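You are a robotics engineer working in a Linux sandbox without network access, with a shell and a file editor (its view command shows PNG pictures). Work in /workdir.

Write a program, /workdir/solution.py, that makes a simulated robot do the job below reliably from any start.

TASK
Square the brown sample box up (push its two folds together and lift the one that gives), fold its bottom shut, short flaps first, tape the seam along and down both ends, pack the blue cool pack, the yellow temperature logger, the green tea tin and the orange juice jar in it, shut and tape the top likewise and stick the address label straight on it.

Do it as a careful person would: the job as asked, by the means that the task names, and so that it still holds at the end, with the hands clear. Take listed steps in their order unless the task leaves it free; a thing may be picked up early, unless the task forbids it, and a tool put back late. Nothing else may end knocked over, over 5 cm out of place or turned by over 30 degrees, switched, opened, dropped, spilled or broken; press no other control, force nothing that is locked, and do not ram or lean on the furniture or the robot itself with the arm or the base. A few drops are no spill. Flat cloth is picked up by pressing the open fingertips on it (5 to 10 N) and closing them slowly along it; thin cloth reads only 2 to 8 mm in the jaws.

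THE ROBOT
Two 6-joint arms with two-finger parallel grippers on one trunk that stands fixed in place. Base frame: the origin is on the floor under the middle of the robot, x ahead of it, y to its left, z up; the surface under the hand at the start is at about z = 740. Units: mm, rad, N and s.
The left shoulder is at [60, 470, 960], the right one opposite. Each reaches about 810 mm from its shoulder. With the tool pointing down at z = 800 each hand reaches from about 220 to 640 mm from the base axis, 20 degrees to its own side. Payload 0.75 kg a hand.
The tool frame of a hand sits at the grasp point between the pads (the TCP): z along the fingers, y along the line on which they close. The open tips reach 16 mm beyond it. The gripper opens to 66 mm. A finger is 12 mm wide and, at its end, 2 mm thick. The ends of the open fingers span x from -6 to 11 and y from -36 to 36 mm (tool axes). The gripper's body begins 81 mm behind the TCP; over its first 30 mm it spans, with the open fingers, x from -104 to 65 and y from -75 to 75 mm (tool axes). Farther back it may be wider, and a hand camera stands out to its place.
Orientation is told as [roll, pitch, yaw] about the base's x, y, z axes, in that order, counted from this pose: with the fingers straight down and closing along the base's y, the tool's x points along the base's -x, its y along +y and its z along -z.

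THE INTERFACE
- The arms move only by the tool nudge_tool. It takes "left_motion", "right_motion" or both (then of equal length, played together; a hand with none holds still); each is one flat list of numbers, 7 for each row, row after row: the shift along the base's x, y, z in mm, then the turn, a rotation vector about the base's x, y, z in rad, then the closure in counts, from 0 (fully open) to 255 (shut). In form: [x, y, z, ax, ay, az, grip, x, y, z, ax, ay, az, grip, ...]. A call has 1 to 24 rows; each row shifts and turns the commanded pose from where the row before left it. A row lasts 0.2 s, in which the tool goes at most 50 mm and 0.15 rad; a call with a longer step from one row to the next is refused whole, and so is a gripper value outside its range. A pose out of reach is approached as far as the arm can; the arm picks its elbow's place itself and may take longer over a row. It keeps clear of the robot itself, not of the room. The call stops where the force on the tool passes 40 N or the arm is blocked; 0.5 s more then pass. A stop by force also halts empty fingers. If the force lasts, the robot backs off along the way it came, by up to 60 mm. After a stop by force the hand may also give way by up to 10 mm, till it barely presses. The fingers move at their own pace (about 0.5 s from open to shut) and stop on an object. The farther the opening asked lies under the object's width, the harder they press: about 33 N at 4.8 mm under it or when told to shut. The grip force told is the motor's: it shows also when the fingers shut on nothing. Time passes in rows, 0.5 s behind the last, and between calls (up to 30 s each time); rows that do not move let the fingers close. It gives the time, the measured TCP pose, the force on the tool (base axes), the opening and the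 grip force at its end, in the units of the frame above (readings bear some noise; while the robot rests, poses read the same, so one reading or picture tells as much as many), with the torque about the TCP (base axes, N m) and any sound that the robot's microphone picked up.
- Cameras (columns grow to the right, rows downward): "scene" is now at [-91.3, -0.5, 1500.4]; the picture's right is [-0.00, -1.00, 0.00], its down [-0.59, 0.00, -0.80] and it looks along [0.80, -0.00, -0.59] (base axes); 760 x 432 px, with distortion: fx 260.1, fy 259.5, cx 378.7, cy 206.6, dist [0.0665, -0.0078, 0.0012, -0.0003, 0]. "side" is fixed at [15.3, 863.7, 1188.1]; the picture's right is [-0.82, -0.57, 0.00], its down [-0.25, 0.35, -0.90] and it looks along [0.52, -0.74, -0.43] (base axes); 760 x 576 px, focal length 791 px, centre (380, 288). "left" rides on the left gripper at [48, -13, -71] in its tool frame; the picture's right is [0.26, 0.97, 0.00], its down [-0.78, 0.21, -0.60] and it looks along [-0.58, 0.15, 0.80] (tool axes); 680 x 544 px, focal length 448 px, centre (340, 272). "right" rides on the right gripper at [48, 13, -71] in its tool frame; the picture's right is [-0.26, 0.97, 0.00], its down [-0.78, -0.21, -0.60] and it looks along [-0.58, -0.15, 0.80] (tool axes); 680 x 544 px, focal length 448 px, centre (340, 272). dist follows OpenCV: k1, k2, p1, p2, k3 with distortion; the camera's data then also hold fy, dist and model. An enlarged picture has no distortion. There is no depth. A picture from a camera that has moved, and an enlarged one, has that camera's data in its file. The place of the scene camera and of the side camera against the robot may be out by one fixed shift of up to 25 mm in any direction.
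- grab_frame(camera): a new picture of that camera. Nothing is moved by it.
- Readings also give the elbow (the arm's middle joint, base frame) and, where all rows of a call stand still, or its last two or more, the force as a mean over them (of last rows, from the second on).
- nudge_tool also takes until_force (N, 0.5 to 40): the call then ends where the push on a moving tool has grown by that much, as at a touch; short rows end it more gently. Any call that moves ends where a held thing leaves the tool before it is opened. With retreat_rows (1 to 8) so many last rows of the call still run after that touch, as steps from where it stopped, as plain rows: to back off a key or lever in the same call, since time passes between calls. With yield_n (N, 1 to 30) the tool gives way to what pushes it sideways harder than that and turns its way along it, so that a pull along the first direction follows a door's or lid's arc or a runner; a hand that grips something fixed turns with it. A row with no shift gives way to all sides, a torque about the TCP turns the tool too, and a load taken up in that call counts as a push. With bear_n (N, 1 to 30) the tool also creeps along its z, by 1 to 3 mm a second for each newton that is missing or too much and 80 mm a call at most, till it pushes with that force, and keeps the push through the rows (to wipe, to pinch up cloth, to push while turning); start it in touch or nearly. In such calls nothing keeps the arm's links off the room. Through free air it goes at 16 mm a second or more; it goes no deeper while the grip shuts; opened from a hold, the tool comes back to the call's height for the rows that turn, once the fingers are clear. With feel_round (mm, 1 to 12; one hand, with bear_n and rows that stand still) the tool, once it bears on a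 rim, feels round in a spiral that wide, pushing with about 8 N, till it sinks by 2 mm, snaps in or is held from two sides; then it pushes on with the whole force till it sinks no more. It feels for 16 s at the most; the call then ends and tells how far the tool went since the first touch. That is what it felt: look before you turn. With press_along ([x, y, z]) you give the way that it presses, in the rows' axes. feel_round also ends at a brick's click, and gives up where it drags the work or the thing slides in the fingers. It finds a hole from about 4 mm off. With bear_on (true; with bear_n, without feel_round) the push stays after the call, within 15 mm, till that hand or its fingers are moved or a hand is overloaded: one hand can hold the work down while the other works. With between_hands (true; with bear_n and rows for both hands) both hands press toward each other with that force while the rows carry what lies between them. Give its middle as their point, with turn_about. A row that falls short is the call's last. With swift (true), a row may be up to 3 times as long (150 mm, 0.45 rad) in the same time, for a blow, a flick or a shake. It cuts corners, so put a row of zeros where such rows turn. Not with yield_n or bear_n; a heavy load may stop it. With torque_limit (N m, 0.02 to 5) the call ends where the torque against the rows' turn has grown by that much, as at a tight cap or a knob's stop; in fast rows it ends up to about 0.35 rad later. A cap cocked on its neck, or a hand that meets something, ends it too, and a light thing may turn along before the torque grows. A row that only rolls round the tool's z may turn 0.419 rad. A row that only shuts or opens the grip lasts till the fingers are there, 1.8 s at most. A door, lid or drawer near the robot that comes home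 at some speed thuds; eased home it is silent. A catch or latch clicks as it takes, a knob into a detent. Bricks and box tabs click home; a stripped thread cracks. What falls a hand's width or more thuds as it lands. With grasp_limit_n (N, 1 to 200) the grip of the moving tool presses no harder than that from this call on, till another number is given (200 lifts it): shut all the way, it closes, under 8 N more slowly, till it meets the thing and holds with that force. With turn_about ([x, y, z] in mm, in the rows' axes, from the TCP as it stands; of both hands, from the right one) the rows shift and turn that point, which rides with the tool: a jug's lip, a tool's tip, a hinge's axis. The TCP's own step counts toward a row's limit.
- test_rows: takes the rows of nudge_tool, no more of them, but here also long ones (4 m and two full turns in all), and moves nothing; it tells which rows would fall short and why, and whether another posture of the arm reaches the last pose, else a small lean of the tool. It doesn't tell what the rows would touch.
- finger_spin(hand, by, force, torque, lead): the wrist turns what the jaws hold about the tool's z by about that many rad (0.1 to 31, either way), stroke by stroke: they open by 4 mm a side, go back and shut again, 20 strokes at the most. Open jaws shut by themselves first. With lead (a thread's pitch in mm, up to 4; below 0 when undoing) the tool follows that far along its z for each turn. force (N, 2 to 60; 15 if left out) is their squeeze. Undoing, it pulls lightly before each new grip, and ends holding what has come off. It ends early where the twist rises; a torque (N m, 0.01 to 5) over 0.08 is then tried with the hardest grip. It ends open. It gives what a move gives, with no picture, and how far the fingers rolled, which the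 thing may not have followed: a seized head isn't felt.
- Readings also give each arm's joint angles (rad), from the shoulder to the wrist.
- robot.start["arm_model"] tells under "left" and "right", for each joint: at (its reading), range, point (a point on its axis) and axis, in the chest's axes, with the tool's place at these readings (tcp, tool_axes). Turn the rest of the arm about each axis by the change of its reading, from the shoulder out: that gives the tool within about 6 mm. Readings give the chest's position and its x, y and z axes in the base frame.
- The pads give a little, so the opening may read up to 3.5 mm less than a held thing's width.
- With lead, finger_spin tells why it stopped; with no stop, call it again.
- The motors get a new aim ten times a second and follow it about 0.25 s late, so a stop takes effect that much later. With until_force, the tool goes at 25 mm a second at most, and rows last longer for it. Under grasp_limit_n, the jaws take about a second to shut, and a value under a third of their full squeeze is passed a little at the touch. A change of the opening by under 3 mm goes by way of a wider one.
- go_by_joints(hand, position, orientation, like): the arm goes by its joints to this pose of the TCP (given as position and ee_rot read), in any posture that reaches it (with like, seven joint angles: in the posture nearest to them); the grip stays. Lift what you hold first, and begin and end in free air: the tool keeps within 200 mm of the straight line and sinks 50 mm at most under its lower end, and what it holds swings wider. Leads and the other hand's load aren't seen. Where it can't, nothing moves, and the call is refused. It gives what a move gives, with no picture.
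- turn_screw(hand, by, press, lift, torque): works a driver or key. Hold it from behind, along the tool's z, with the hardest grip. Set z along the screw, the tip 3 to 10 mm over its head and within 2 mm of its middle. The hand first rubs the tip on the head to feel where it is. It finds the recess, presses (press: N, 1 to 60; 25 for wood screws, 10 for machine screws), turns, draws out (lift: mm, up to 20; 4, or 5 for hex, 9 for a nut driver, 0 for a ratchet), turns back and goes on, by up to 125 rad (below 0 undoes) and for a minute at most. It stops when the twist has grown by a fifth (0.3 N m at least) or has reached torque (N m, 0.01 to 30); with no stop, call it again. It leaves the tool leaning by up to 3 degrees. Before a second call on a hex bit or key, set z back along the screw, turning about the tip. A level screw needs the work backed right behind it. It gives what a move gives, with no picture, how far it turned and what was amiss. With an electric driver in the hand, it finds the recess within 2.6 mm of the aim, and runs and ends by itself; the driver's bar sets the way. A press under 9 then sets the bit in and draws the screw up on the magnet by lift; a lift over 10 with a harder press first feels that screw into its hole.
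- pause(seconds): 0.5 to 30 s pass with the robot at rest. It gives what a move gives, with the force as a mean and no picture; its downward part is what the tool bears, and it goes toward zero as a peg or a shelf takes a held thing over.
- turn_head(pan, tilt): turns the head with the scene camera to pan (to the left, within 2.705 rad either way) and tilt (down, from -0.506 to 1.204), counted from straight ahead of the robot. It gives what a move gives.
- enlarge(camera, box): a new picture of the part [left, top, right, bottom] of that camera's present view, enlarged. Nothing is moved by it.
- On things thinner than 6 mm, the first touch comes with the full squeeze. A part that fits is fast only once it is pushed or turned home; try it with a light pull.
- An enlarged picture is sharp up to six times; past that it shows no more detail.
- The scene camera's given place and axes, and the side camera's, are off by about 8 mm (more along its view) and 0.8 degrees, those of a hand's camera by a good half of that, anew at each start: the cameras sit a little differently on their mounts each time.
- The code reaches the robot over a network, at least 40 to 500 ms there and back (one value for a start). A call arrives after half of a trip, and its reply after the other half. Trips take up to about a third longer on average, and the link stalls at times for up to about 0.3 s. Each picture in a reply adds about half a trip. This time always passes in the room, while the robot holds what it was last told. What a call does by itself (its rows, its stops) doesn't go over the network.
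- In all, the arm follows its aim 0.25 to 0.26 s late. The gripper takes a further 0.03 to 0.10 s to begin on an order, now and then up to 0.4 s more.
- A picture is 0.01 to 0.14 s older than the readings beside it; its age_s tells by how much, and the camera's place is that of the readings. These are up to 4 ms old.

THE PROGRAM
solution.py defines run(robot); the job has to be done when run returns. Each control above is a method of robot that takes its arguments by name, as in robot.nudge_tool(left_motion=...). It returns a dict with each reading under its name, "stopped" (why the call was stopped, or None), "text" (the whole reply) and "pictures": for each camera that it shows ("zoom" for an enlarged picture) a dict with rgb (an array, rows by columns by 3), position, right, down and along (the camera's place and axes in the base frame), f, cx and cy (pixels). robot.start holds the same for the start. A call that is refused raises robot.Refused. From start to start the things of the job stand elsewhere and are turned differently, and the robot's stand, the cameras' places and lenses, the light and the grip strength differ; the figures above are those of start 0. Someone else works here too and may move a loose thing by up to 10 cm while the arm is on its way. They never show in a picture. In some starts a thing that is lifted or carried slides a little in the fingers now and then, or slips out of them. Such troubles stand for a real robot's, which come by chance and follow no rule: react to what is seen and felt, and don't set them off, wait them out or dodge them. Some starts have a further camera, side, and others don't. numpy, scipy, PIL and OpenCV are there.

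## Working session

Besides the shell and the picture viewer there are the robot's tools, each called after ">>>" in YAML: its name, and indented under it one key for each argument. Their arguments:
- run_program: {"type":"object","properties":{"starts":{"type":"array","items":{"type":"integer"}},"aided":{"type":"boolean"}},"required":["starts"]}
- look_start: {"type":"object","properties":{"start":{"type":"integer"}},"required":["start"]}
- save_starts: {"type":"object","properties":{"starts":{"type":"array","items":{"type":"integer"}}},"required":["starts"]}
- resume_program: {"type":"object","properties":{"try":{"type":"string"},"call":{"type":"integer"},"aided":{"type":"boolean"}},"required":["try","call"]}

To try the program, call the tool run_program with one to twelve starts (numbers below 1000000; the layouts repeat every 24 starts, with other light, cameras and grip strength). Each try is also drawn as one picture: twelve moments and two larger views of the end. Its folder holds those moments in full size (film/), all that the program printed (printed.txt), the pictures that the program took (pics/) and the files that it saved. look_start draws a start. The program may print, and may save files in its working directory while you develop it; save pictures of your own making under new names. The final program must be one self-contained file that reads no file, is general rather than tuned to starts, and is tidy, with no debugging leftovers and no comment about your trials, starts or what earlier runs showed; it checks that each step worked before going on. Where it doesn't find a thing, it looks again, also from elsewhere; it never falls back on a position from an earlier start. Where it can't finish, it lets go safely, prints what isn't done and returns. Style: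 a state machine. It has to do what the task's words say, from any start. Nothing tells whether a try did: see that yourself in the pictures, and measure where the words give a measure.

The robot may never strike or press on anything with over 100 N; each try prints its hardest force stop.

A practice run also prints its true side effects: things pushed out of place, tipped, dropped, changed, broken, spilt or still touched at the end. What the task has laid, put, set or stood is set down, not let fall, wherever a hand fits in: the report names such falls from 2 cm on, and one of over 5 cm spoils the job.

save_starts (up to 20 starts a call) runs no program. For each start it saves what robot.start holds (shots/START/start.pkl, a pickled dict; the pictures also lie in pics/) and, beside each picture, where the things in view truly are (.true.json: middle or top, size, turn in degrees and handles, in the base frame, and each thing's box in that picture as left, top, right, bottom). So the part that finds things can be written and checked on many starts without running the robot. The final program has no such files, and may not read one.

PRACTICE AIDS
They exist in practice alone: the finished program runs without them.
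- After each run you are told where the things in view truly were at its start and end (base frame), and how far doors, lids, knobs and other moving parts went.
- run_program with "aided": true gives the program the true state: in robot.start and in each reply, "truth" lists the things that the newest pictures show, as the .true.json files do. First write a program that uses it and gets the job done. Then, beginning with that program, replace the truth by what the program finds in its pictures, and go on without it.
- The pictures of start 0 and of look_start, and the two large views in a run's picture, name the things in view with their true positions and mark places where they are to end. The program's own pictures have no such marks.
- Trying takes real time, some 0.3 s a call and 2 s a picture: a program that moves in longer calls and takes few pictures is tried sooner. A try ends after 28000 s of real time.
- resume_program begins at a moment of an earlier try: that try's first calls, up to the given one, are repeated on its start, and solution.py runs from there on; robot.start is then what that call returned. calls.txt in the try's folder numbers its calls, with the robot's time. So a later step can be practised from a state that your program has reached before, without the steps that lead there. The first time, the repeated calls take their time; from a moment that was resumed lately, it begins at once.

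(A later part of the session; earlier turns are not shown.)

```bash
cd /workdir && cat src/10_geometry.py src/20_arm.py
```

```text
"""Makes up the brown sample box, packs it, tapes it shut and labels it.

Lengths are in mm, angles in degrees unless they belong to joints, poses are 4 x 4 matrices.
"""
import itertools

import cv2
import numpy as np
from scipy import ndimage
from scipy.optimize import least_squares
from scipy.spatial.distance import cdist
from scipy.spatial.transform import Rotation

# ---------------------------------------------------------------- geometry

X, Y, Z = np.eye(3)
TABLE = 740.0


class Trouble(Exception):
    """A step did not work out."""


def vec(*values):
    return np.array(values, float)


def unit(v):
    return np.asarray(v, float) / np.linalg.norm(v)


def pose(position=(0, 0, 0), axes=np.eye(3)):
    T = np.eye(4)
    T[:3, :3], T[:3, 3] = axes, position
    return T


def shift(x, y, z):
    return pose((x, y, z))


def spin(rotvec):
    return cv2.Rodrigues(np.asarray(rotvec, float))[0]


def rotvec_of(axes):
    return Rotation.from_matrix(axes).as_rotvec()


def turn(axis, degrees, about=(0, 0, 0)):
    R = spin(unit(axis) * np.radians(degrees))
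    return pose(np.asarray(about) - R @ about, R)


def twist(six):
    """The pose given by a shift and a rotation vector in degrees."""
    return pose(six[:3], spin(np.radians(six[3:6])))


def inverse(T):
    return pose(-T[:3, :3].T @ T[:3, 3], T[:3, :3].T)


def place(T, points):
    return np.asarray(points, float) @ T[:3, :3].T + T[:3, 3]


def step(A, B):
    """The shift and the rotation vector (rad), in base axes, that lead from A to B."""
    return np.r_[B[:3, 3] - A[:3, 3], rotvec_of(B[:3, :3] @ A[:3, :3].T)]


def stepped(A, six):
    return pose(A[:3, 3] + six[:3], spin(six[3:]) @ A[:3, :3])


def aim(position, along, closing):
    """The tool pose with the fingers pointing `along` and the tool's y nearest to `closing`."""
    z = unit(along)
    x = unit(np.cross(closing, z))
    return pose(position, np.column_stack([x, np.cross(z, x), z]))


def on_table(x, y, yaw, height=0.0):
    return shift(x, y, TABLE + height) @ turn(Z, yaw)


def heading(v):
    return np.degrees(np.arctan2(v[1], v[0]))


def wrap(degrees, period=360.0):
    return (degrees + period / 2) % period - period / 2


def sin(degrees):
    return np.sin(np.radians(degrees))


def cos(degrees):
    return np.cos(np.radians(degrees))


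def between(A, B, count):
    """So many poses on the straight way from A to B, the last being B."""
    return [stepped(A, step(A, B) * (i + 1) / count) for i in range(count)]


class Block:
    """A cuboid about the origin of a frame."""

    def __init__(self, frame, half):
        self.frame, self.half = frame, np.asarray(half, float)

    def distance(self, points):
        beyond = np.abs(place(inverse(self.frame), points)) - self.half
        return np.linalg.norm(np.maximum(beyond, 0), axis=-1) + np.minimum(beyond.max(-1), 0)

    def corners(self):
        return place(self.frame, self.half * list(itertools.product((-1, 1), repeat=3)))


DOWN = turn(Y, 180)
HALF_TURN = turn(Z, 180)
# ---------------------------------------------------------------- the arms

SHOULDER = vec(60, -470, 960)
UPPER_ARM, UPPER_ARM_BEND, FOREARM, HAND = 305.85, 0.196, 300.0, 199.8
JOINT_LOW = vec(-2.95, -1.75, 0.42, -2.95, -1.75, -2.95)
JOINT_HIGH = vec(2.95, 1.17, 3.0, 2.95, 2.12, 2.95)
DEAD_BAND = np.radians([0.17, 1.12, 0.4, 0.18, 0.25, 0.25])
DROOP = np.radians([0.3, 0.22, 0.16, 0.4, 0.4, 2.0])            # rad per N m of the arm's own weight
SOFTNESS = np.radians([0.36, 0.5, 0.19, 0.7, 0.32, 4.2])        # rad per N m of a load
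SWEEP = vec(500, 500, 400, 200, 220, 100)                       # mm that the hand goes for one rad
WRIST_BEND = 0.22                                               # rows do not lead a straighter wrist well
OPENING = 66.0
TIP = vec(4, 0, 16)                                             # middle of the fingertips, tool axes
HAND_BALLS = np.array([(x, s * y, z, radius) for s in (1, -1) for x, y, z, radius in (
    (4, 30, 6, 10), (8, 40, -20, 18), (10, 45, -52, 24), (0, 50, -100, 30), (52, 6, -78, 15), (-82, 6, -102, 27),
    (0, 8, -135, 38), (0, 8, -195, 40))], float)
CLUTTER = Block(on_table(0, 0, 0), (2000, 2000, 78))             # all that lies about on the table
SURROUNDINGS = [CLUTTER, Block(shift(0, 0, 740), (190, 2000, 100)), Block(shift(-130, 0, 1200), (90, 90, 600)),
                Block(shift(1000, 0, 740), (240, 2000, 400))]


def about_z(a):
    return np.array([[np.cos(a), -np.sin(a), 0], [np.sin(a), np.cos(a), 0], [0, 0, 1]])


def about_y(a):
    return np.array([[np.cos(a), 0, np.sin(a)], [0, 1, 0], [-np.sin(a), 0, np.cos(a)]])


def room(track):
    """How far (rad) the joints stay from their ends along a track; below zero it is out of reach."""
    track = np.atleast_2d(track)
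    wraps = np.abs(np.diff(track, axis=0)).max(initial=0) > np.pi
    return -1.0 if wraps else min((track - JOINT_LOW).min(), (JOINT_HIGH - track).min())


def wrist_turn(a, b):
    """If the wrist straightens between two postures: those just before and after, alike in all other joints."""
    if a[4] * b[4] >= 0:
        return ()
    straight = a + (b - a) * a[4] / (a[4] - b[4])
    return [straight + np.copysign(WRIST_BEND, q[4]) * np.eye(6)[4] for q in (a, b)]


def gap(balls, others):
    return (cdist(balls[:, :3], others[:, :3]) - balls[:, 3:] - others[:, 3]).min()


class Arm:
    """One arm: its kinematics, how its readings are off, and how its soft joints trail a command."""

    def __init__(self, side, start):
        self.side = side
        self.sign = 1 if side == "left" else -1
        self.mirror = np.diag([1.0, -self.sign, 1.0, 1.0])
        self.shoulder = place(self.mirror, SHOULDER)
        self.offsets = np.zeros(6)
        self.stand = np.eye(4)
        self.load, self.load_balls = (0.0, np.zeros(3)), np.zeros((0, 4))
        self.push, self.pushing, self.push_point = np.zeros(3), np.zeros(3), TIP
        self.read(start)
        self.told_mount = inverse(self.told) @ camera_pose(start["pictures"][side])
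        self.mount = self.told_mount
        self.opening = min(self.width, OPENING)
        self.aim_joints = self.joints
        self.lead = np.zeros(6)
        self.bias = np.zeros(6)
        self.command = self.command_for(self.joints, self.lead)

    def read(self, reply):
        side = self.side
        axes = Rotation.from_euler("xyz", reply[side + "_ee_rot"]).as_matrix()
        self.told = pose(reply[side + "_position"], axes) @ DOWN
        self.joints = np.delete(np.array(reply[side + "_joint angles"], float), 2)
        self.width = reply[side + "_grip_width"]
        self.force = np.array(reply[side + "_contact_force"], float)

    def set_errors(self, errors):
        """Joint offsets (6), the shoulder's shift and tilt (5), the camera's seat (6)."""
        self.offsets = np.radians(errors[:6])
        self.stand = pose(self.shoulder) @ twist(np.r_[errors[6:11], 0]) @ pose(-self.shoulder)
        self.mount = self.told_mount @ twist(errors[11:17])

    @staticmethod
    def links(q):
        """Elbow, wrist, joint axes and tool axes of a right arm."""
        waist = about_z(q[0])
        fore = waist @ about_y(q[1] + q[2])
        rolled = fore @ about_z(q[3])
        tool = rolled @ about_y(q[4]) @ about_z(q[5])
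        elbow = SHOULDER + UPPER_ARM * (waist @ about_y(q[1] + UPPER_ARM_BEND))[:, 2]
        axes = np.array([Z, waist[:, 1], waist[:, 1], fore[:, 2], rolled[:, 1], tool[:, 2]])
        return elbow, elbow + FOREARM * fore[:, 2], axes, tool

    def ideal_pose(self, q):
        _, wrist, _, tool = self.links(q)
        return self.mirror @ pose(wrist + HAND * tool[:, 2], tool) @ self.mirror

    def ideal_joints(self, T, near=None):
        """Of the wrist's two postures this takes the one nearest to `near`, else the one bent forward."""
        T = self.mirror @ T @ self.mirror
        wrist = T[:3, 3] - HAND * T[:3, 2] - SHOULDER
        bend = np.arccos(np.clip((wrist @ wrist - UPPER_ARM ** 2 - FOREARM ** 2) / (2 * UPPER_ARM * FOREARM), -1, 1))
        waist = np.arctan2(wrist[1], wrist[0])
        lean = (np.arctan2(np.hypot(*wrist[:2]), wrist[2])
                - np.arctan2(FOREARM * np.sin(bend), UPPER_ARM + FOREARM * np.cos(bend)))
        W = (about_z(waist) @ about_y(lean + bend)).T @ T[:3, :3]
        postures = [vec(waist, lean - UPPER_ARM_BEND, bend + UPPER_ARM_BEND, np.arctan2(s * W[1, 2], s * W[0, 2]),
                        s * np.arccos(np.clip(W[2, 2], -1, 1)), np.arctan2(s * W[2, 1], -s * W[2, 0])) for s in (1, -1)]
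        return postures[near is not None and int(np.cos(postures[0][3] - near[3]) < 0)]

    def pose_at(self, q):
        return self.stand @ self.ideal_pose(q + self.offsets)

    def joints_for(self, T, near=None):
        return self.ideal_joints(inverse(self.stand) @ T, near) - self.offsets

    def track(self, poses, near):
        """The joints along a path that sets out from the posture `near`."""
        return list(itertools.accumulate(poses, lambda q, T: self.joints_for(T, q), initial=near))[1:]

    def postures(self, T):
        q = self.joints_for(T)
        return q, self.joints_for(T, q + np.pi)

    def ease(self, path):
        """How well the arm can follow a path (below zero: not at all), and the posture to begin it in."""
        poses = path[:1] + [T for A, B in zip(path, path[1:]) for T in between(A, B, 4)]
        rated = []
        for q in self.postures(path[0]):
            track = np.array(self.track(poses, q))
            score = min(room(track), np.abs(track[:, 4]).min() / 1.5, 0.3)
            rated.append((score * (1 - 0.04 * np.abs(q - self.aim_joints).sum()) if score > 0 else score, q))
        return max(rated, key=lambda pair: pair[0])

    def balls(self, q):
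        """Balls (x, y, z, radius) that cover the hand, its load and the forearm."""
        elbow, wrist, _, _ = self.links(q)
        hand = np.vstack([HAND_BALLS, self.load_balls])
        return np.column_stack([np.vstack([place(self.pose_at(q), hand[:, :3]), place(self.mirror, np.linspace(wrist, elbow, 6))]),
                                np.r_[hand[:, 3], [32] * 6]])

    def fingers(self):
        """The corners of each finger, in the tool's axes."""
        sections = (((-1.5, 9), (0, 2), 16), ((-12, 32), (0, 22), -45))
        return [[(x, s * (self.width / 2 + y), z) for xs, ys, z in sections for x in xs for y in ys] for s in (1, -1)]

    def corrected(self, told, joints):
        return self.pose_at(joints) @ inverse(self.ideal_pose(joints)) @ told

    @property
    def now(self):
        return self.corrected(self.told, self.joints)

    @property
    def goal(self):
        return self.pose_at(self.aim_joints)

    def sag(self, q):
        """How far the joints give under the arm's weight, its load and what it pushes with."""
        elbow, wrist, axes, tool = self.links(q)
        pivots = np.array([SHOULDER, SHOULDER, elbow, wrist, wrist, wrist])
        hand = pose(wrist + HAND * tool[:, 2], tool) @ self.mirror

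        def torque(force, at, joints=6):
            return (np.cross(at - pivots, force) * axes).sum(1) * (np.arange(6) < joints) / 1000

        own = (torque(-7.8 * Z, 0.35 * SHOULDER + 0.65 * elbow, 2) + torque(-6.9 * Z, (elbow + wrist) / 2, 3)
               + torque(-6.4 * Z, wrist + tool @ vec(-12, 0, 70)))
        weight, centre = self.load
        return DROOP * own + SOFTNESS * (torque(-weight * Z, place(hand, centre))
                                         + torque(-place(self.mirror, self.pushing), place(hand, self.push_point)))

    def command_for(self, q, lead):
        """The command that brings the joints to q in spite of their friction and their load."""
        T = self.ideal_pose(q)
        T = stepped(T, step(self.ideal_pose(q + self.sag(q) - lead), T))
        return pose(T[:3, 3] + self.bias[:3], T[:3, :3] @ spin(self.bias[3:]))

    def learn_bias(self, gain):
        """Takes up what the arm, at rest in free air, is off its aim; gives that in mm and degrees."""
        miss = step(self.told, self.ideal_pose(self.aim_joints))
        self.bias += gain * np.r_[miss[:3], self.told[:3, :3].T @ miss[3:]]
        return np.linalg.norm(miss[:3]), np.degrees(np.linalg.norm(miss[3:]))

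    def row_to(self, q):
        self.lead = np.clip(self.lead + 6 * (q - self.aim_joints), -DEAD_BAND, DEAD_BAND)
        self.aim_joints = q
        self.pushing = self.pushing + (self.push - self.pushing) / max(1.0, np.linalg.norm(self.push - self.pushing) / 4)
        row = step(self.command, self.command_for(q, self.lead))
        row /= max(1.0, np.linalg.norm(row[:3]) / 49.5, np.linalg.norm(row[3:]) / 0.149)
        self.command = stepped(self.command, row)
        return [*map(float, row), float(np.clip(255 * (1 - self.opening / OPENING), 0, 255))]

    def restart(self):
        """After a stop the command lies where the arm stands."""
        self.aim_joints, self.lead = self.joints, np.zeros(6)
        self.push = self.pushing = np.zeros(3)
        self.command = self.command_for(self.joints, self.lead)


class Rig:
    """The robot: moves the arms along true poses and takes pictures with true camera poses."""

    def __init__(self, robot):
        self.robot = robot
        self.left, self.right = Arm("left", robot.start), Arm("right", robot.start)
        self.arms = (self.left, self.right)
        self.head = robot.start["pictures"]["scene"]
        self.head_error = np.eye(4)
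        self.obstacles = []
        self.heard = []
        self.gains = {}

    def call(self, name, **arguments):
        try:
            reply = getattr(self.robot, name)(**arguments)
        except self.robot.Refused as refusal:
            raise Trouble("the robot refused: %s" % refusal) from None
        if "left_position" in reply:
            for arm in self.arms:
                arm.read(reply)
        self.heard.append(str(reply.get("heard", "")))
        return reply

    def play(self, tracks, free, **options):
        """Plays a list of joint angles for each arm, one to a row."""
        count = max(map(len, tracks.values()))
        size = -(-count // -(-count // 24))
        for first in range(0, count, size):
            rows = {arm.side + "_motion": [number for i in range(first, min(first + size, count))
                                           for number in arm.row_to(track[min(i, len(track) - 1)])]
                    for arm, track in tracks.items()}
            reply = self.call("nudge_tool", **rows, **options)
            if reply["stopped"] or "out of reach" in reply["text"]:
                for arm in tracks:
                    arm.restart()
                raise Trouble("the arm was stopped: %s" % (reply["stopped"] or "out of reach"))
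            if free:
                for arm in tracks:
                    arm.learn_bias(0.6)
        for arm in tracks:
            arm.aim_joints = arm.joints_for(arm.goal, arm.joints)

    def move(self, paths, speed=120.0, rate=35.0, free=False, rest=1, **options):
        """Moves in straight lines through poses; `paths` maps each arm to a pose or a list of poses.

        With `free` nothing is touched on the way, so that what an arm is off can be corrected.
        """
        paths = {arm: [arm.goal] + (path if isinstance(path, list) else [path]) for arm, path in paths.items()}
        legs = max(map(len, paths.values())) - 1
        paths = {arm: path + path[-1:] * (legs + 1 - len(path)) for arm, path in paths.items()}
        steps = {arm: [step(a, b) for a, b in zip(path, path[1:])] for arm, path in paths.items()}
        seconds = [max(max(np.linalg.norm(s[i][:3]) / speed, np.degrees(np.linalg.norm(s[i][3:])) / rate, 1e-3)
                       for s in steps.values()) for i in range(legs)]
        seconds = [np.ceil(s / 0.2) * 0.2 if s > 0.15 else s for s in seconds]
        ends = np.r_[0, np.cumsum(seconds)]
        marks = np.interp(np.linspace(0, ends[-1], int(np.ceil(ends[-1] / 0.2 - 1e-6)) + 1)[1:], ends, range(legs + 1))
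        tracks = {}
        for arm, path in paths.items():
            poses = [stepped(path[i], steps[arm][i] * (mark - i))
                     for mark, i in zip(marks, np.minimum(marks.astype(int), legs - 1))]
            tracks[arm] = arm.track(poses + poses[-1:] * rest, arm.aim_joints)
            if room([arm.aim_joints] + tracks[arm]) < min(0.0, room(arm.aim_joints)):
                raise Trouble("the %s arm does not reach" % arm.side)
        self.play(tracks, free, **options)

    def route(self, arm, goal, others):
        """Postures, one to a row, that lead to the posture `goal` clear of the scene and of the balls `others`."""
        def clearance(q):
            balls = arm.balls(q)
            return min(gap(balls, others), *((block.distance(balls[:, :3]) - balls[:, 3]).min()
                                             for block in SURROUNDINGS + self.obstacles))

        def fine(corners):
            corners = corners[:1] + [q for a, b in zip(corners, corners[1:]) for q in (*wrist_turn(a, b), b)]
            return np.vstack([np.linspace(a, b, 2 + int(np.abs((b - a) * SWEEP).max() / 20)) for a, b in zip(corners, corners[1:])])

        def worst(postures):
            gone = np.r_[0, np.cumsum(np.abs(np.diff(postures, axis=0) * SWEEP).max(1))]
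            wanted = np.minimum(20, np.minimum(ends[0] + 0.1 * gone, ends[1] + 0.1 * (gone[-1] - gone)) - 4)
            return min(clearance(q) - least for q, least in zip(postures, wanted))

        start, dice = arm.aim_joints, np.random.default_rng(0)
        ends = clearance(start), clearance(goal)
        detours = [[]]
        for size in np.linspace(0.15, 1, 30):
            away = np.r_[dice.uniform((-0.7, -0.9, -0.5), (0.2, -0.2, 0.5)), dice.uniform(-0.4, 0.4, 3) * (1, 0, 1)] * size
            detours += [[(start + goal) / 2 + away], [start + away, goal + away]]
        for vias in detours:
            postures = fine([start, *(np.clip(q, JOINT_LOW, JOINT_HIGH) for q in vias), goal])
            if worst(postures) >= 0:
                poses = [arm.ideal_pose(q) for q in postures]
                rows = np.cumsum([0] + [max(np.linalg.norm(s[:3]) / 42, np.linalg.norm(s[3:]) / 0.135, np.abs(d).max() / 0.2, 1e-3)
                                        for s, d in zip(map(step, poses, poses[1:]), np.diff(postures, axis=0))])
                marks = np.linspace(0, rows[-1], int(np.ceil(rows[-1])) + 1)[1:]
                return [*np.column_stack([np.interp(marks, rows, joint) for joint in postures.T]), goal]
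        raise Trouble("the %s arm finds no free way" % arm.side)

    def swing(self, goals):
        """Goes by the joints through free air. A goal is a pose, or a path: the arm gets ready to follow it."""
        tracks = {}
        for arm, goal in goals.items():
            score, q = arm.ease(goal) if isinstance(goal, list) else (room(arm.joints_for(goal)), arm.joints_for(goal))
            if score < 0:
                raise Trouble("the %s arm does not reach" % arm.side)
            other = self.left if arm is self.right else self.right
            track = self.route(arm, q, other.balls(tracks[other][-1] if tracks else other.aim_joints))
            flips = q[4] * arm.aim_joints[4] < 0
            if tracks and (flips or gap(np.vstack([*map(arm.balls, track)]), np.vstack([*map(other.balls, tracks[other])])) < 30):
                self.play(tracks, True)
                tracks = {}
            tracks[arm] = self.straighten_through(arm, track) if flips else track
        self.play(tracks, True)

    def straighten_through(self, arm, track):
        """Follows a track past the place where the wrist is straight, which rows cannot pass; gives the rest."""
        before, after = max(map(wrist_turn, [arm.aim_joints] + track, track), key=len)
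        self.play({arm: [q for q in track if q[4] / before[4] > 1] + [before]}, False)
        arm.aim_joints, arm.lead, arm.bias = after, np.zeros(6), np.zeros(6)
        arm.command = arm.command_for(arm.aim_joints, arm.lead)
        reply = self.call("go_by_joints", hand=arm.side, position=arm.command[:3, 3].tolist(),
                          orientation=Rotation.from_matrix((arm.command @ DOWN)[:3, :3]).as_euler("xyz").tolist(),
                          like=np.insert(arm.aim_joints, 2, 0.0).tolist())
        if reply["stopped"] or np.abs(arm.joints - arm.aim_joints).max() > 0.8:
            arm.restart()
            raise Trouble("the %s wrist did not turn over" % arm.side)
        return [q for q in track[:-1] if q[4] / after[4] > 1] + track[-1:]

    def settle(self, *arms, within=1.5):
        """Corrects arms that stand in free air till they are at their goals."""
        for _ in range(4):
            misses = {arm: step(arm.now, arm.goal) for arm in arms}
            off = [arm for arm, miss in misses.items()
                   if np.linalg.norm(miss[:3]) > within or np.linalg.norm(miss[3:]) > within / 150]
            if not off:
                return
            self.play({arm: [arm.aim_joints] * 2 for arm in off}, True)

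    def jaws(self, openings, rows=4, **options):
        for arm, opening in openings.items():
            arm.opening = opening
        self.play({arm: [arm.aim_joints] * rows for arm in openings}, False, **options)

    def press(self, forces):
        """Makes arms push with these forces (N) where they stand, till told otherwise."""
        for arm, force in forces.items():
            arm.push = np.asarray(force, float)
        rows = 2 + int(max(np.linalg.norm(arm.push - arm.pushing) for arm in forces) / 4)
        self.play({arm: [arm.aim_joints] * rows for arm in forces}, False)

    def develop(self, camera, picture):
        if camera not in self.gains:
            self.gains[camera] = white_balance(picture["rgb"])
        return View(picture, self.gains[camera])

    def hand_view(self, arm):
        view = self.develop(arm.side, self.call("grab_frame", camera=arm.side)["pictures"][arm.side])
        view.joints, view.told = arm.joints, view.pose @ inverse(arm.told_mount)
        view.pose = arm.corrected(view.told, view.joints) @ arm.mount
        view.hidden = finger_mask(arm, view, 10) > 0
        return view

    def face_table(self):
        self.call("turn_head", pan=0.0, tilt=0.9)
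        self.head = self.call("grab_frame", camera="scene")["pictures"]["scene"]

    def head_view(self, points):
        """An enlarged picture from the head that shows all these points."""
        whole = View(self.head)
        pixels = whole.project(points)
        size = vec(*whole.rgb.shape[1::-1])
        half = size / 2 * min(1.0, (np.ptp(pixels, axis=0) / size).max() * 1.06)
        middle = np.clip((pixels.min(0) + pixels.max(0)) / 2, half, size - half)
        box = [int(round(v)) for v in (*(middle - half), *(middle + half))]
        view = self.develop("scene", self.call("enlarge", camera="scene", box=box)["pictures"]["zoom"])
        view.told = view.pose
        view.pose = self.head_error @ view.told
        view.hidden = robot_mask(self.arms, view) > 0
        return view
```

```bash
cd /workdir && cat src/30_vision.py src/40_calibrate.py
```

```text
# ---------------------------------------------------------------- pictures

def camera_pose(picture):
    axes = np.column_stack([picture["right"], picture["down"], picture["along"]])
    return pose(picture["position"], Rotation.from_matrix(axes).as_matrix())


class View:
    """A picture, free of distortion, with the pose of its camera."""

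    def __init__(self, picture, gains=(1, 1, 1)):
        self.pose = camera_pose(picture)
        self.focal = vec(picture["f"], picture.get("fy", picture["f"]))
        self.centre = vec(picture["cx"], picture["cy"]) - 0.5
        self.rgb = np.uint8(np.clip(picture["rgb"] * vec(*gains) + 0.5, 0, 255))
        if picture.get("dist") is not None:
            lens = np.array([[self.focal[0], 0, self.centre[0]], [0, self.focal[1], self.centre[1]], [0, 0, 1]])
            self.rgb = cv2.undistort(self.rgb, lens, np.array(picture["dist"], float))
        self.joints = self.told = None
        self.masks = {}
        self.hidden = self.shaded = np.zeros(self.rgb.shape[:2], bool)      # by the robot, by other things

    @property
    def eye(self):
        return self.pose[:3, 3]

    def pixels(self, seen):
        """Pixels of points given in the camera's axes."""
        return seen[..., :2] / np.maximum(seen[..., 2:], 1.0) * self.focal + self.centre

    def project(self, points):
        return self.pixels(place(inverse(self.pose), points))

    def rays(self, pixels):
        flat = (np.asarray(pixels, float) - self.centre) / self.focal
        return np.concatenate([flat, np.ones_like(flat[..., :1])], -1) @ self.pose[:3, :3].T

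    def at_height(self, pixels, z):
        rays = self.rays(pixels)
        return self.eye + rays * (z - self.eye[2]) / rays[..., 2:]

    def plan(self, frame, half_x, half_y, cell, image=None):
        """The x-y plane of `frame` redrawn to scale: rows run along its x, columns along its y."""
        xs, ys = np.meshgrid(np.arange(-half_x, half_x + cell / 2, cell), np.arange(-half_y, half_y + cell / 2, cell),
                             indexing="ij")
        pixels = self.project(place(frame, np.dstack([xs, ys, 0 * xs]))).astype(np.float32)
        return cv2.remap(self.rgb if image is None else image, pixels[..., 0], pixels[..., 1], cv2.INTER_LINEAR)


def sample(image, pixels, outside=0.0):
    return ndimage.map_coordinates(image, [pixels[..., 1], pixels[..., 0]], order=1, cval=outside, output=float)


def paint(image, pixels, value):
    """Fills the convex hull of these pixels; gives the numbers of its corners."""
    order = cv2.convexHull(np.float32(pixels), returnPoints=False)[:, 0]
    cv2.fillConvexPoly(image, np.int32(np.clip(pixels[order], -9000, 9000).round()), value)
    return order


def finger_mask(arm, view, margin):
    """Where the fingers are in a picture of their own hand's camera."""
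    mask = np.zeros(view.rgb.shape[:2], np.uint8)
    for corners in arm.fingers():
        paint(mask, view.pixels(place(inverse(arm.mount), corners)), 1)
    return cv2.dilate(mask, np.ones((2 * margin + 1,) * 2, np.uint8))


def robot_mask(arms, view):
    """Where the robot itself is in a picture from its head."""
    mask = np.zeros(view.rgb.shape[:2], np.uint8)
    paint(mask, view.project([(x, y, 840) for x in (0, 192) for y in (-700, 700)]), 1)
    for arm in arms:
        for corners in arm.fingers():
            paint(mask, view.project(place(arm.now, corners)), 1)
        for *centre, radius in np.delete(arm.balls(arm.joints), len(HAND_BALLS) + np.arange(len(arm.load_balls)), axis=0):
            rim = [centre + (radius + 5) * view.pose[:3, :2] @ (cos(a), sin(a)) for a in range(0, 360, 30)]
            paint(mask, view.project(rim), 1)
    return cv2.dilate(mask, np.ones((5, 5), np.uint8))


def hsv(rgb):
    """Hue in degrees from -60 to 300, saturation and value from 0 to 1."""
    hue, saturation, value = cv2.split(cv2.cvtColor(rgb.astype(np.float32) / 255, cv2.COLOR_RGB2HSV))
    return (hue + 60) % 360 - 60, saturation, value


def white_balance(rgb):
    """The gains that make the table and the robot grey."""
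    _, saturation, value = hsv(rgb)
    grey = np.median([(70, 70, 70), *rgb[(saturation < 0.3) & (value > 0.12) & (value < 0.6)][::20]], axis=0)
    return grey.mean() / grey


def warmth(rgb):
    """High on card, low on the table and on the fingers."""
    smooth = cv2.GaussianBlur(rgb.astype(np.float32), (0, 0), 0.8)
    return smooth[..., 0] - 0.6 * smooth[..., 2]


def card_mask(rgb):
    hue, saturation, value = hsv(cv2.GaussianBlur(rgb, (0, 0), 0.8))
    return (hue > 14) & (hue < 46) & (saturation > 0.28) & (saturation < 0.72) & (value > 0.3)


class Edges:
    """Points along straight edges; each edge is (start, end, direction toward its darker side)."""

    def __init__(self, edges, spacing):
        points, along, outward, index = [], [], [], []
        for i, (start, end, dark) in enumerate(edges):
            count = max(2, int(np.linalg.norm(np.subtract(end, start)) / spacing))
            points.append(np.linspace(start, end, count))
            along += [unit(np.subtract(end, start))] * count
            outward += [dark] * count
            index += [i] * count
        self.points, self.along = np.vstack(points), np.array(along)
        self.outward, self.index = np.array(outward, float), np.array(index)

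    def search(self, view, seen_from, image, reach, hidden=None, contrast=14.0):
        """Looks across the edges, placed in the camera's axes by `seen_from`, for the steepest fall of `image`."""
        pixels = view.pixels(place(seen_from, self.points))
        tangent = view.pixels(place(seen_from, self.points + self.along)) - pixels
        normal = tangent[:, ::-1] * (1, -1) / (np.linalg.norm(tangent, axis=1, keepdims=True) + 1e-9)
        outward = view.pixels(place(seen_from, self.points + self.outward)) - pixels
        normal *= np.sign((outward * normal).sum(1, keepdims=True))
        offsets = np.arange(-reach - 1, reach + 1.01, 0.5)
        lines = pixels[:, None] + normal[:, None] * offsets[:, None]
        values = sample(image, lines, np.nan)
        if hidden is not None:
            values[sample(hidden, lines) > 0] = np.nan
        fall = np.nan_to_num(values[:, :-4] - values[:, 4:])
        peak = fall.max(1, keepdims=True)
        near = np.abs(np.arange(fall.shape[1]) - fall.argmax(1)[:, None]) < 4
        weight = np.maximum(fall - 0.6 * peak, 0) * near + 1e-9
        found = pixels + normal * ((weight * offsets[2:-2]).sum(1) / weight.sum(1))[:, None]
        good = peak[:, 0] > contrast
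        return Match(view, self.points[good], found[good], normal[good])


class Match:
    """Model points, and the edges that were found for them in a picture."""

    def __init__(self, view, points, found, normal):
        self.view, self.points, self.found, self.normal = view, points, found, normal

    def misses(self, seen_from):
        return ((self.view.pixels(place(seen_from, self.points)) - self.found) * self.normal).sum(1)


def robust_fit(misses, start, spread, scale, prior=None, rounds=4):
    """Least squares that discounts misses beyond `scale` and holds the values within `spread` of `prior`."""
    values, spread = np.array(start, float), np.asarray(spread, float)
    prior = np.zeros(len(values)) if prior is None else prior
    for _ in range(rounds):
        miss = misses(values)
        slopes = np.column_stack([(misses(values + d) - miss) * 1e3 for d in np.diag(spread * 1e-3)])
        change = np.zeros(len(values))
        for _ in range(4):
            weight = 1 / (scale ** 2 + (miss + slopes @ change) ** 2)
            change = -np.linalg.solve(slopes.T @ (slopes * weight[:, None]) + np.eye(len(values)) * 9,
                                      slopes.T @ (miss * weight) + (values - prior) / spread * 9)
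        values += change * spread
    return values
# ---------------------------------------------------------------- calibration on the flat box

LENGTH, WIDTH, HEIGHT, FLAP, CARD = 240.0, 170.0, 101.0, 86.8, 3.2
HALF_FLAT = (LENGTH + WIDTH) / 2
HALF_TUBE = HEIGHT / 2 + FLAP


def flat_box_edges(slots):
    """The outline of the flat box; its frame lies on the table under its middle, y along it."""
    edges = [((-48, HALF_FLAT, 7.5), (48, HALF_FLAT, 7.5), Y), ((-48, -HALF_FLAT, 13.5), (48, -HALF_FLAT, 13.5), -Y)]
    slot = HALF_FLAT - WIDTH
    for s in (1, -1):
        edges += [((s * HALF_TUBE, slot - 5, 13.5), (s * HALF_TUBE, 5 - HALF_FLAT, 13.5), s * X),
                  ((s * HALF_TUBE, slot + 5, 3.2), (s * HALF_TUBE, HALF_FLAT - 6, 3.2), s * X),
                  ((s * 54, 3 - HALF_FLAT, 13.5), (s * 135, 3 - HALF_FLAT, 13.5), -Y),
                  ((s * 54, HALF_FLAT - 3, 7.5), (s * 131, HALF_FLAT - 3, 7.5), Y)]
        if slots:
            edges += [((s * 54, slot + 3 * k, 13.5), (s * 131, slot + 3 * k, 13.5), -k * Y) for k in (1, -1)]
    return Edges(edges, 4.0)


def fingertip_edges(width):
    edges = []
    for s in (1, -1):
        y = s * (width / 2 - 0.1)
        edges += [((0.5, y, 16), (7.5, y, 16), Z), ((9.6, y, 14), (20.1, y, -14), -s * Y)]
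    return Edges(edges, 0.7)


def table_view(rig):
    return rig.head_view([(x, y, TABLE) for x in (230, 800) for y in (-680, 680)])


def spot_flat_box(view):
    """The flat box as the best-filled rectangle of card; gives its frame, or None."""
    cell, middle = 4.0, vec(450, 0)
    card = card_mask(view.plan(on_table(*middle, 0, 11), 440, 700, cell)).astype(np.float32)
    xs, ys = np.meshgrid(*[np.arange(-68, 69) * cell] * 2, indexing="ij")
    best = (0.0, None)
    for yaw in range(-60, 61, 3):
        beyond = np.maximum(np.abs(xs * cos(yaw) + ys * sin(yaw)) - HALF_TUBE,
                            np.abs(ys * cos(yaw) - xs * sin(yaw)) - HALF_FLAT)
        shape = (beyond < 0) - 2.0 * ((beyond >= 0) & (beyond < 16))
        score = cv2.filter2D(card, -1, shape / (beyond < 0).sum(), borderType=cv2.BORDER_CONSTANT)
        if score.max() > best[0]:
            at = middle + vec(*np.unravel_index(score.argmax(), score.shape)) * cell - (440, 700)
            best = (score.max(), on_table(*at, yaw))
    return best[1] if best[0] > 0.65 else None


def match_flat_box(view, seen_from, reaches, hidden=None):
    """Fits the flat box in one picture; gives the edges found, or None if they do not agree."""
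    image, centre, change = warmth(view.rgb), pose(seen_from[:3, 3]), np.zeros(6)

    def moved(values):
        return centre @ twist(values) @ inverse(centre) @ seen_from

    for reach in reaches:
        match = flat_box_edges(reach < 12).search(view, moved(change), image, reach, hidden)
        change = robust_fit(lambda v: match.misses(moved(v)), change, [40] * 3 + [5] * 3, max(reach / 5, 0.5), rounds=2)
    close = np.abs(match.misses(moved(change))) < 1.0
    return match if close.sum() > 130 and close.mean() > 0.6 else None


def calibration_poses(arm, flat, count):
    """Hand poses, as unlike one another as may be, from which its camera sees the flat box."""
    candidates = []
    for roll, pitch, yaw, distance in itertools.product((-10, 15, 35, 55), (-25, 0, 30), range(-120, 101, 40), (310, 400)):
        T = turn(X, -arm.sign * roll) @ turn(Y, pitch) @ turn(Z, -arm.sign * yaw) @ DOWN
        camera = T @ arm.mount
        T[:3, 3] = flat[:3, 3] - distance * camera[:3, 2] - camera[:3, 3]
        wrist, q = place(T, -HAND * Z), arm.joints_for(T)
        if (camera[2, 2] < -0.62 and T[2, 3] > 890 and 280 < T[0, 3] < 560 and 270 < wrist[0] < 560
                and room(q) > 0.12 and q[4] > 0.45):
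            candidates.append((q, T))
    if len(candidates) < count:
        raise Trouble("the box lies too far from the %s arm" % arm.side)
    joints = np.array([q for q, _ in candidates]) * (2, 1.5, 1, 1.5, 1.5, 0.7)
    chosen = [int(np.abs(joints - np.median(joints, axis=0)).sum(1).argmin())]
    while len(chosen) < count:
        chosen.append(int(np.linalg.norm(joints[:, None] - joints[chosen], axis=2).min(1).argmax()))
    return [candidates[i][1] for i in sorted(chosen, key=lambda i: joints[i, 5])]


def rest_pose(arm):
    return shift(300, arm.sign * 490, 1070) @ DOWN


def calibrate(rig, flat):
    """Finds how the arms' readings and the cameras are off; gives the flat box's true frame."""
    corners = place(flat, [(x, y, 0) for x in (-190, 190) for y in (-260, 260)])
    head = rig.head_view(corners)
    shots = []
    for arm, other in ((rig.right, rig.left), (rig.left, rig.right)):
        for T in calibration_poses(arm, flat, 9):
            rig.swing({arm: T})
            shots.append((arm, rig.hand_view(arm)))
        rig.swing({arm: rest_pose(arm)})
    after = rig.head_view(corners)
    if (card_mask(head.rgb) & ~card_mask(after.rgb)).sum() > 0.025 * card_mask(head.rgb).sum():
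        raise Trouble("the box was moved while I measured it")
    return adjust(rig, flat, head, shots)


def adjust(rig, flat, head, shots):
    """One fit of the box's place, the head camera and both arms to all the pictures."""
    arm_spread = [1, 0.6, 0.6, 2.5, 2.5, 4] + [5, 5, 3, 0.4, 0.4] + [7, 7, 7, 0.5, 0.5, 0.5]
    spread = [40, 40, 5] + [8, 8, 12, 0.8, 0.8, 0.8] + arm_spread * 2
    values = np.zeros(len(spread))

    def seen_from(v):
        box = flat @ shift(v[0], v[1], 0) @ turn(Z, v[2])
        rig.head_error = head.told @ twist(v[3:9]) @ inverse(head.told)
        rig.left.set_errors(v[9:26])
        rig.right.set_errors(v[26:43])
        cameras = [rig.head_error @ head.told] + [arm.corrected(view.told, view.joints) @ arm.mount for arm, view in shots]
        return [inverse(camera) @ box for camera in cameras] + [inverse(arm.mount) for arm in rig.arms]

    def misses(v):
        return np.concatenate([match.misses(T) for match, T in zip(matches, seen_from(v)) if match])

    for reaches, margin, tip_reach in (((60, 40, 20, 10, 5, 3), 0, 0), ((20, 10, 5, 3), 25, 30), ((4, 2), 12, 6)):
        guesses = seen_from(values)
        matches = [match_flat_box(head, guesses[0], [r for r in reaches if r < 30])]
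        matches += [match_flat_box(view, T, reaches, finger_mask(arm, view, margin) if margin else dark_parts(shots, arm))
                    for (arm, view), T in zip(shots, guesses[1:])]
        found = [sum(bool(match) and owner is arm for match, (owner, _) in zip(matches[1:], shots)) for arm in rig.arms]
        if not matches[0] or min(found) < 4:
            raise Trouble("I cannot make out the flat box's outline")
        for arm in rig.arms:
            views = [view for owner, view in shots if owner is arm]
            typical = np.mean([warmth(view.rgb) for view in views], axis=0)
            matches.append(tip_reach and fingertip_edges(arm.width).search(views[0], inverse(arm.mount), typical, tip_reach))
        for scale in (20, 5, 1) if reaches[0] > 10 else (1,):
            values = robust_fit(misses, values, spread, scale, rounds=2)
    if np.median(np.abs(misses(values))) > 1.5:
        raise Trouble("the pictures of the flat box do not agree")
    return flat @ shift(values[0], values[1], 0) @ turn(Z, values[2])


def dark_parts(shots, arm):
    """What never shows card in a hand's pictures: its own fingers."""
    card = np.any([card_mask(view.rgb) for owner, view in shots if owner is arm], axis=0)
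    return ndimage.binary_dilation(~card, iterations=5).astype(np.uint8)
```

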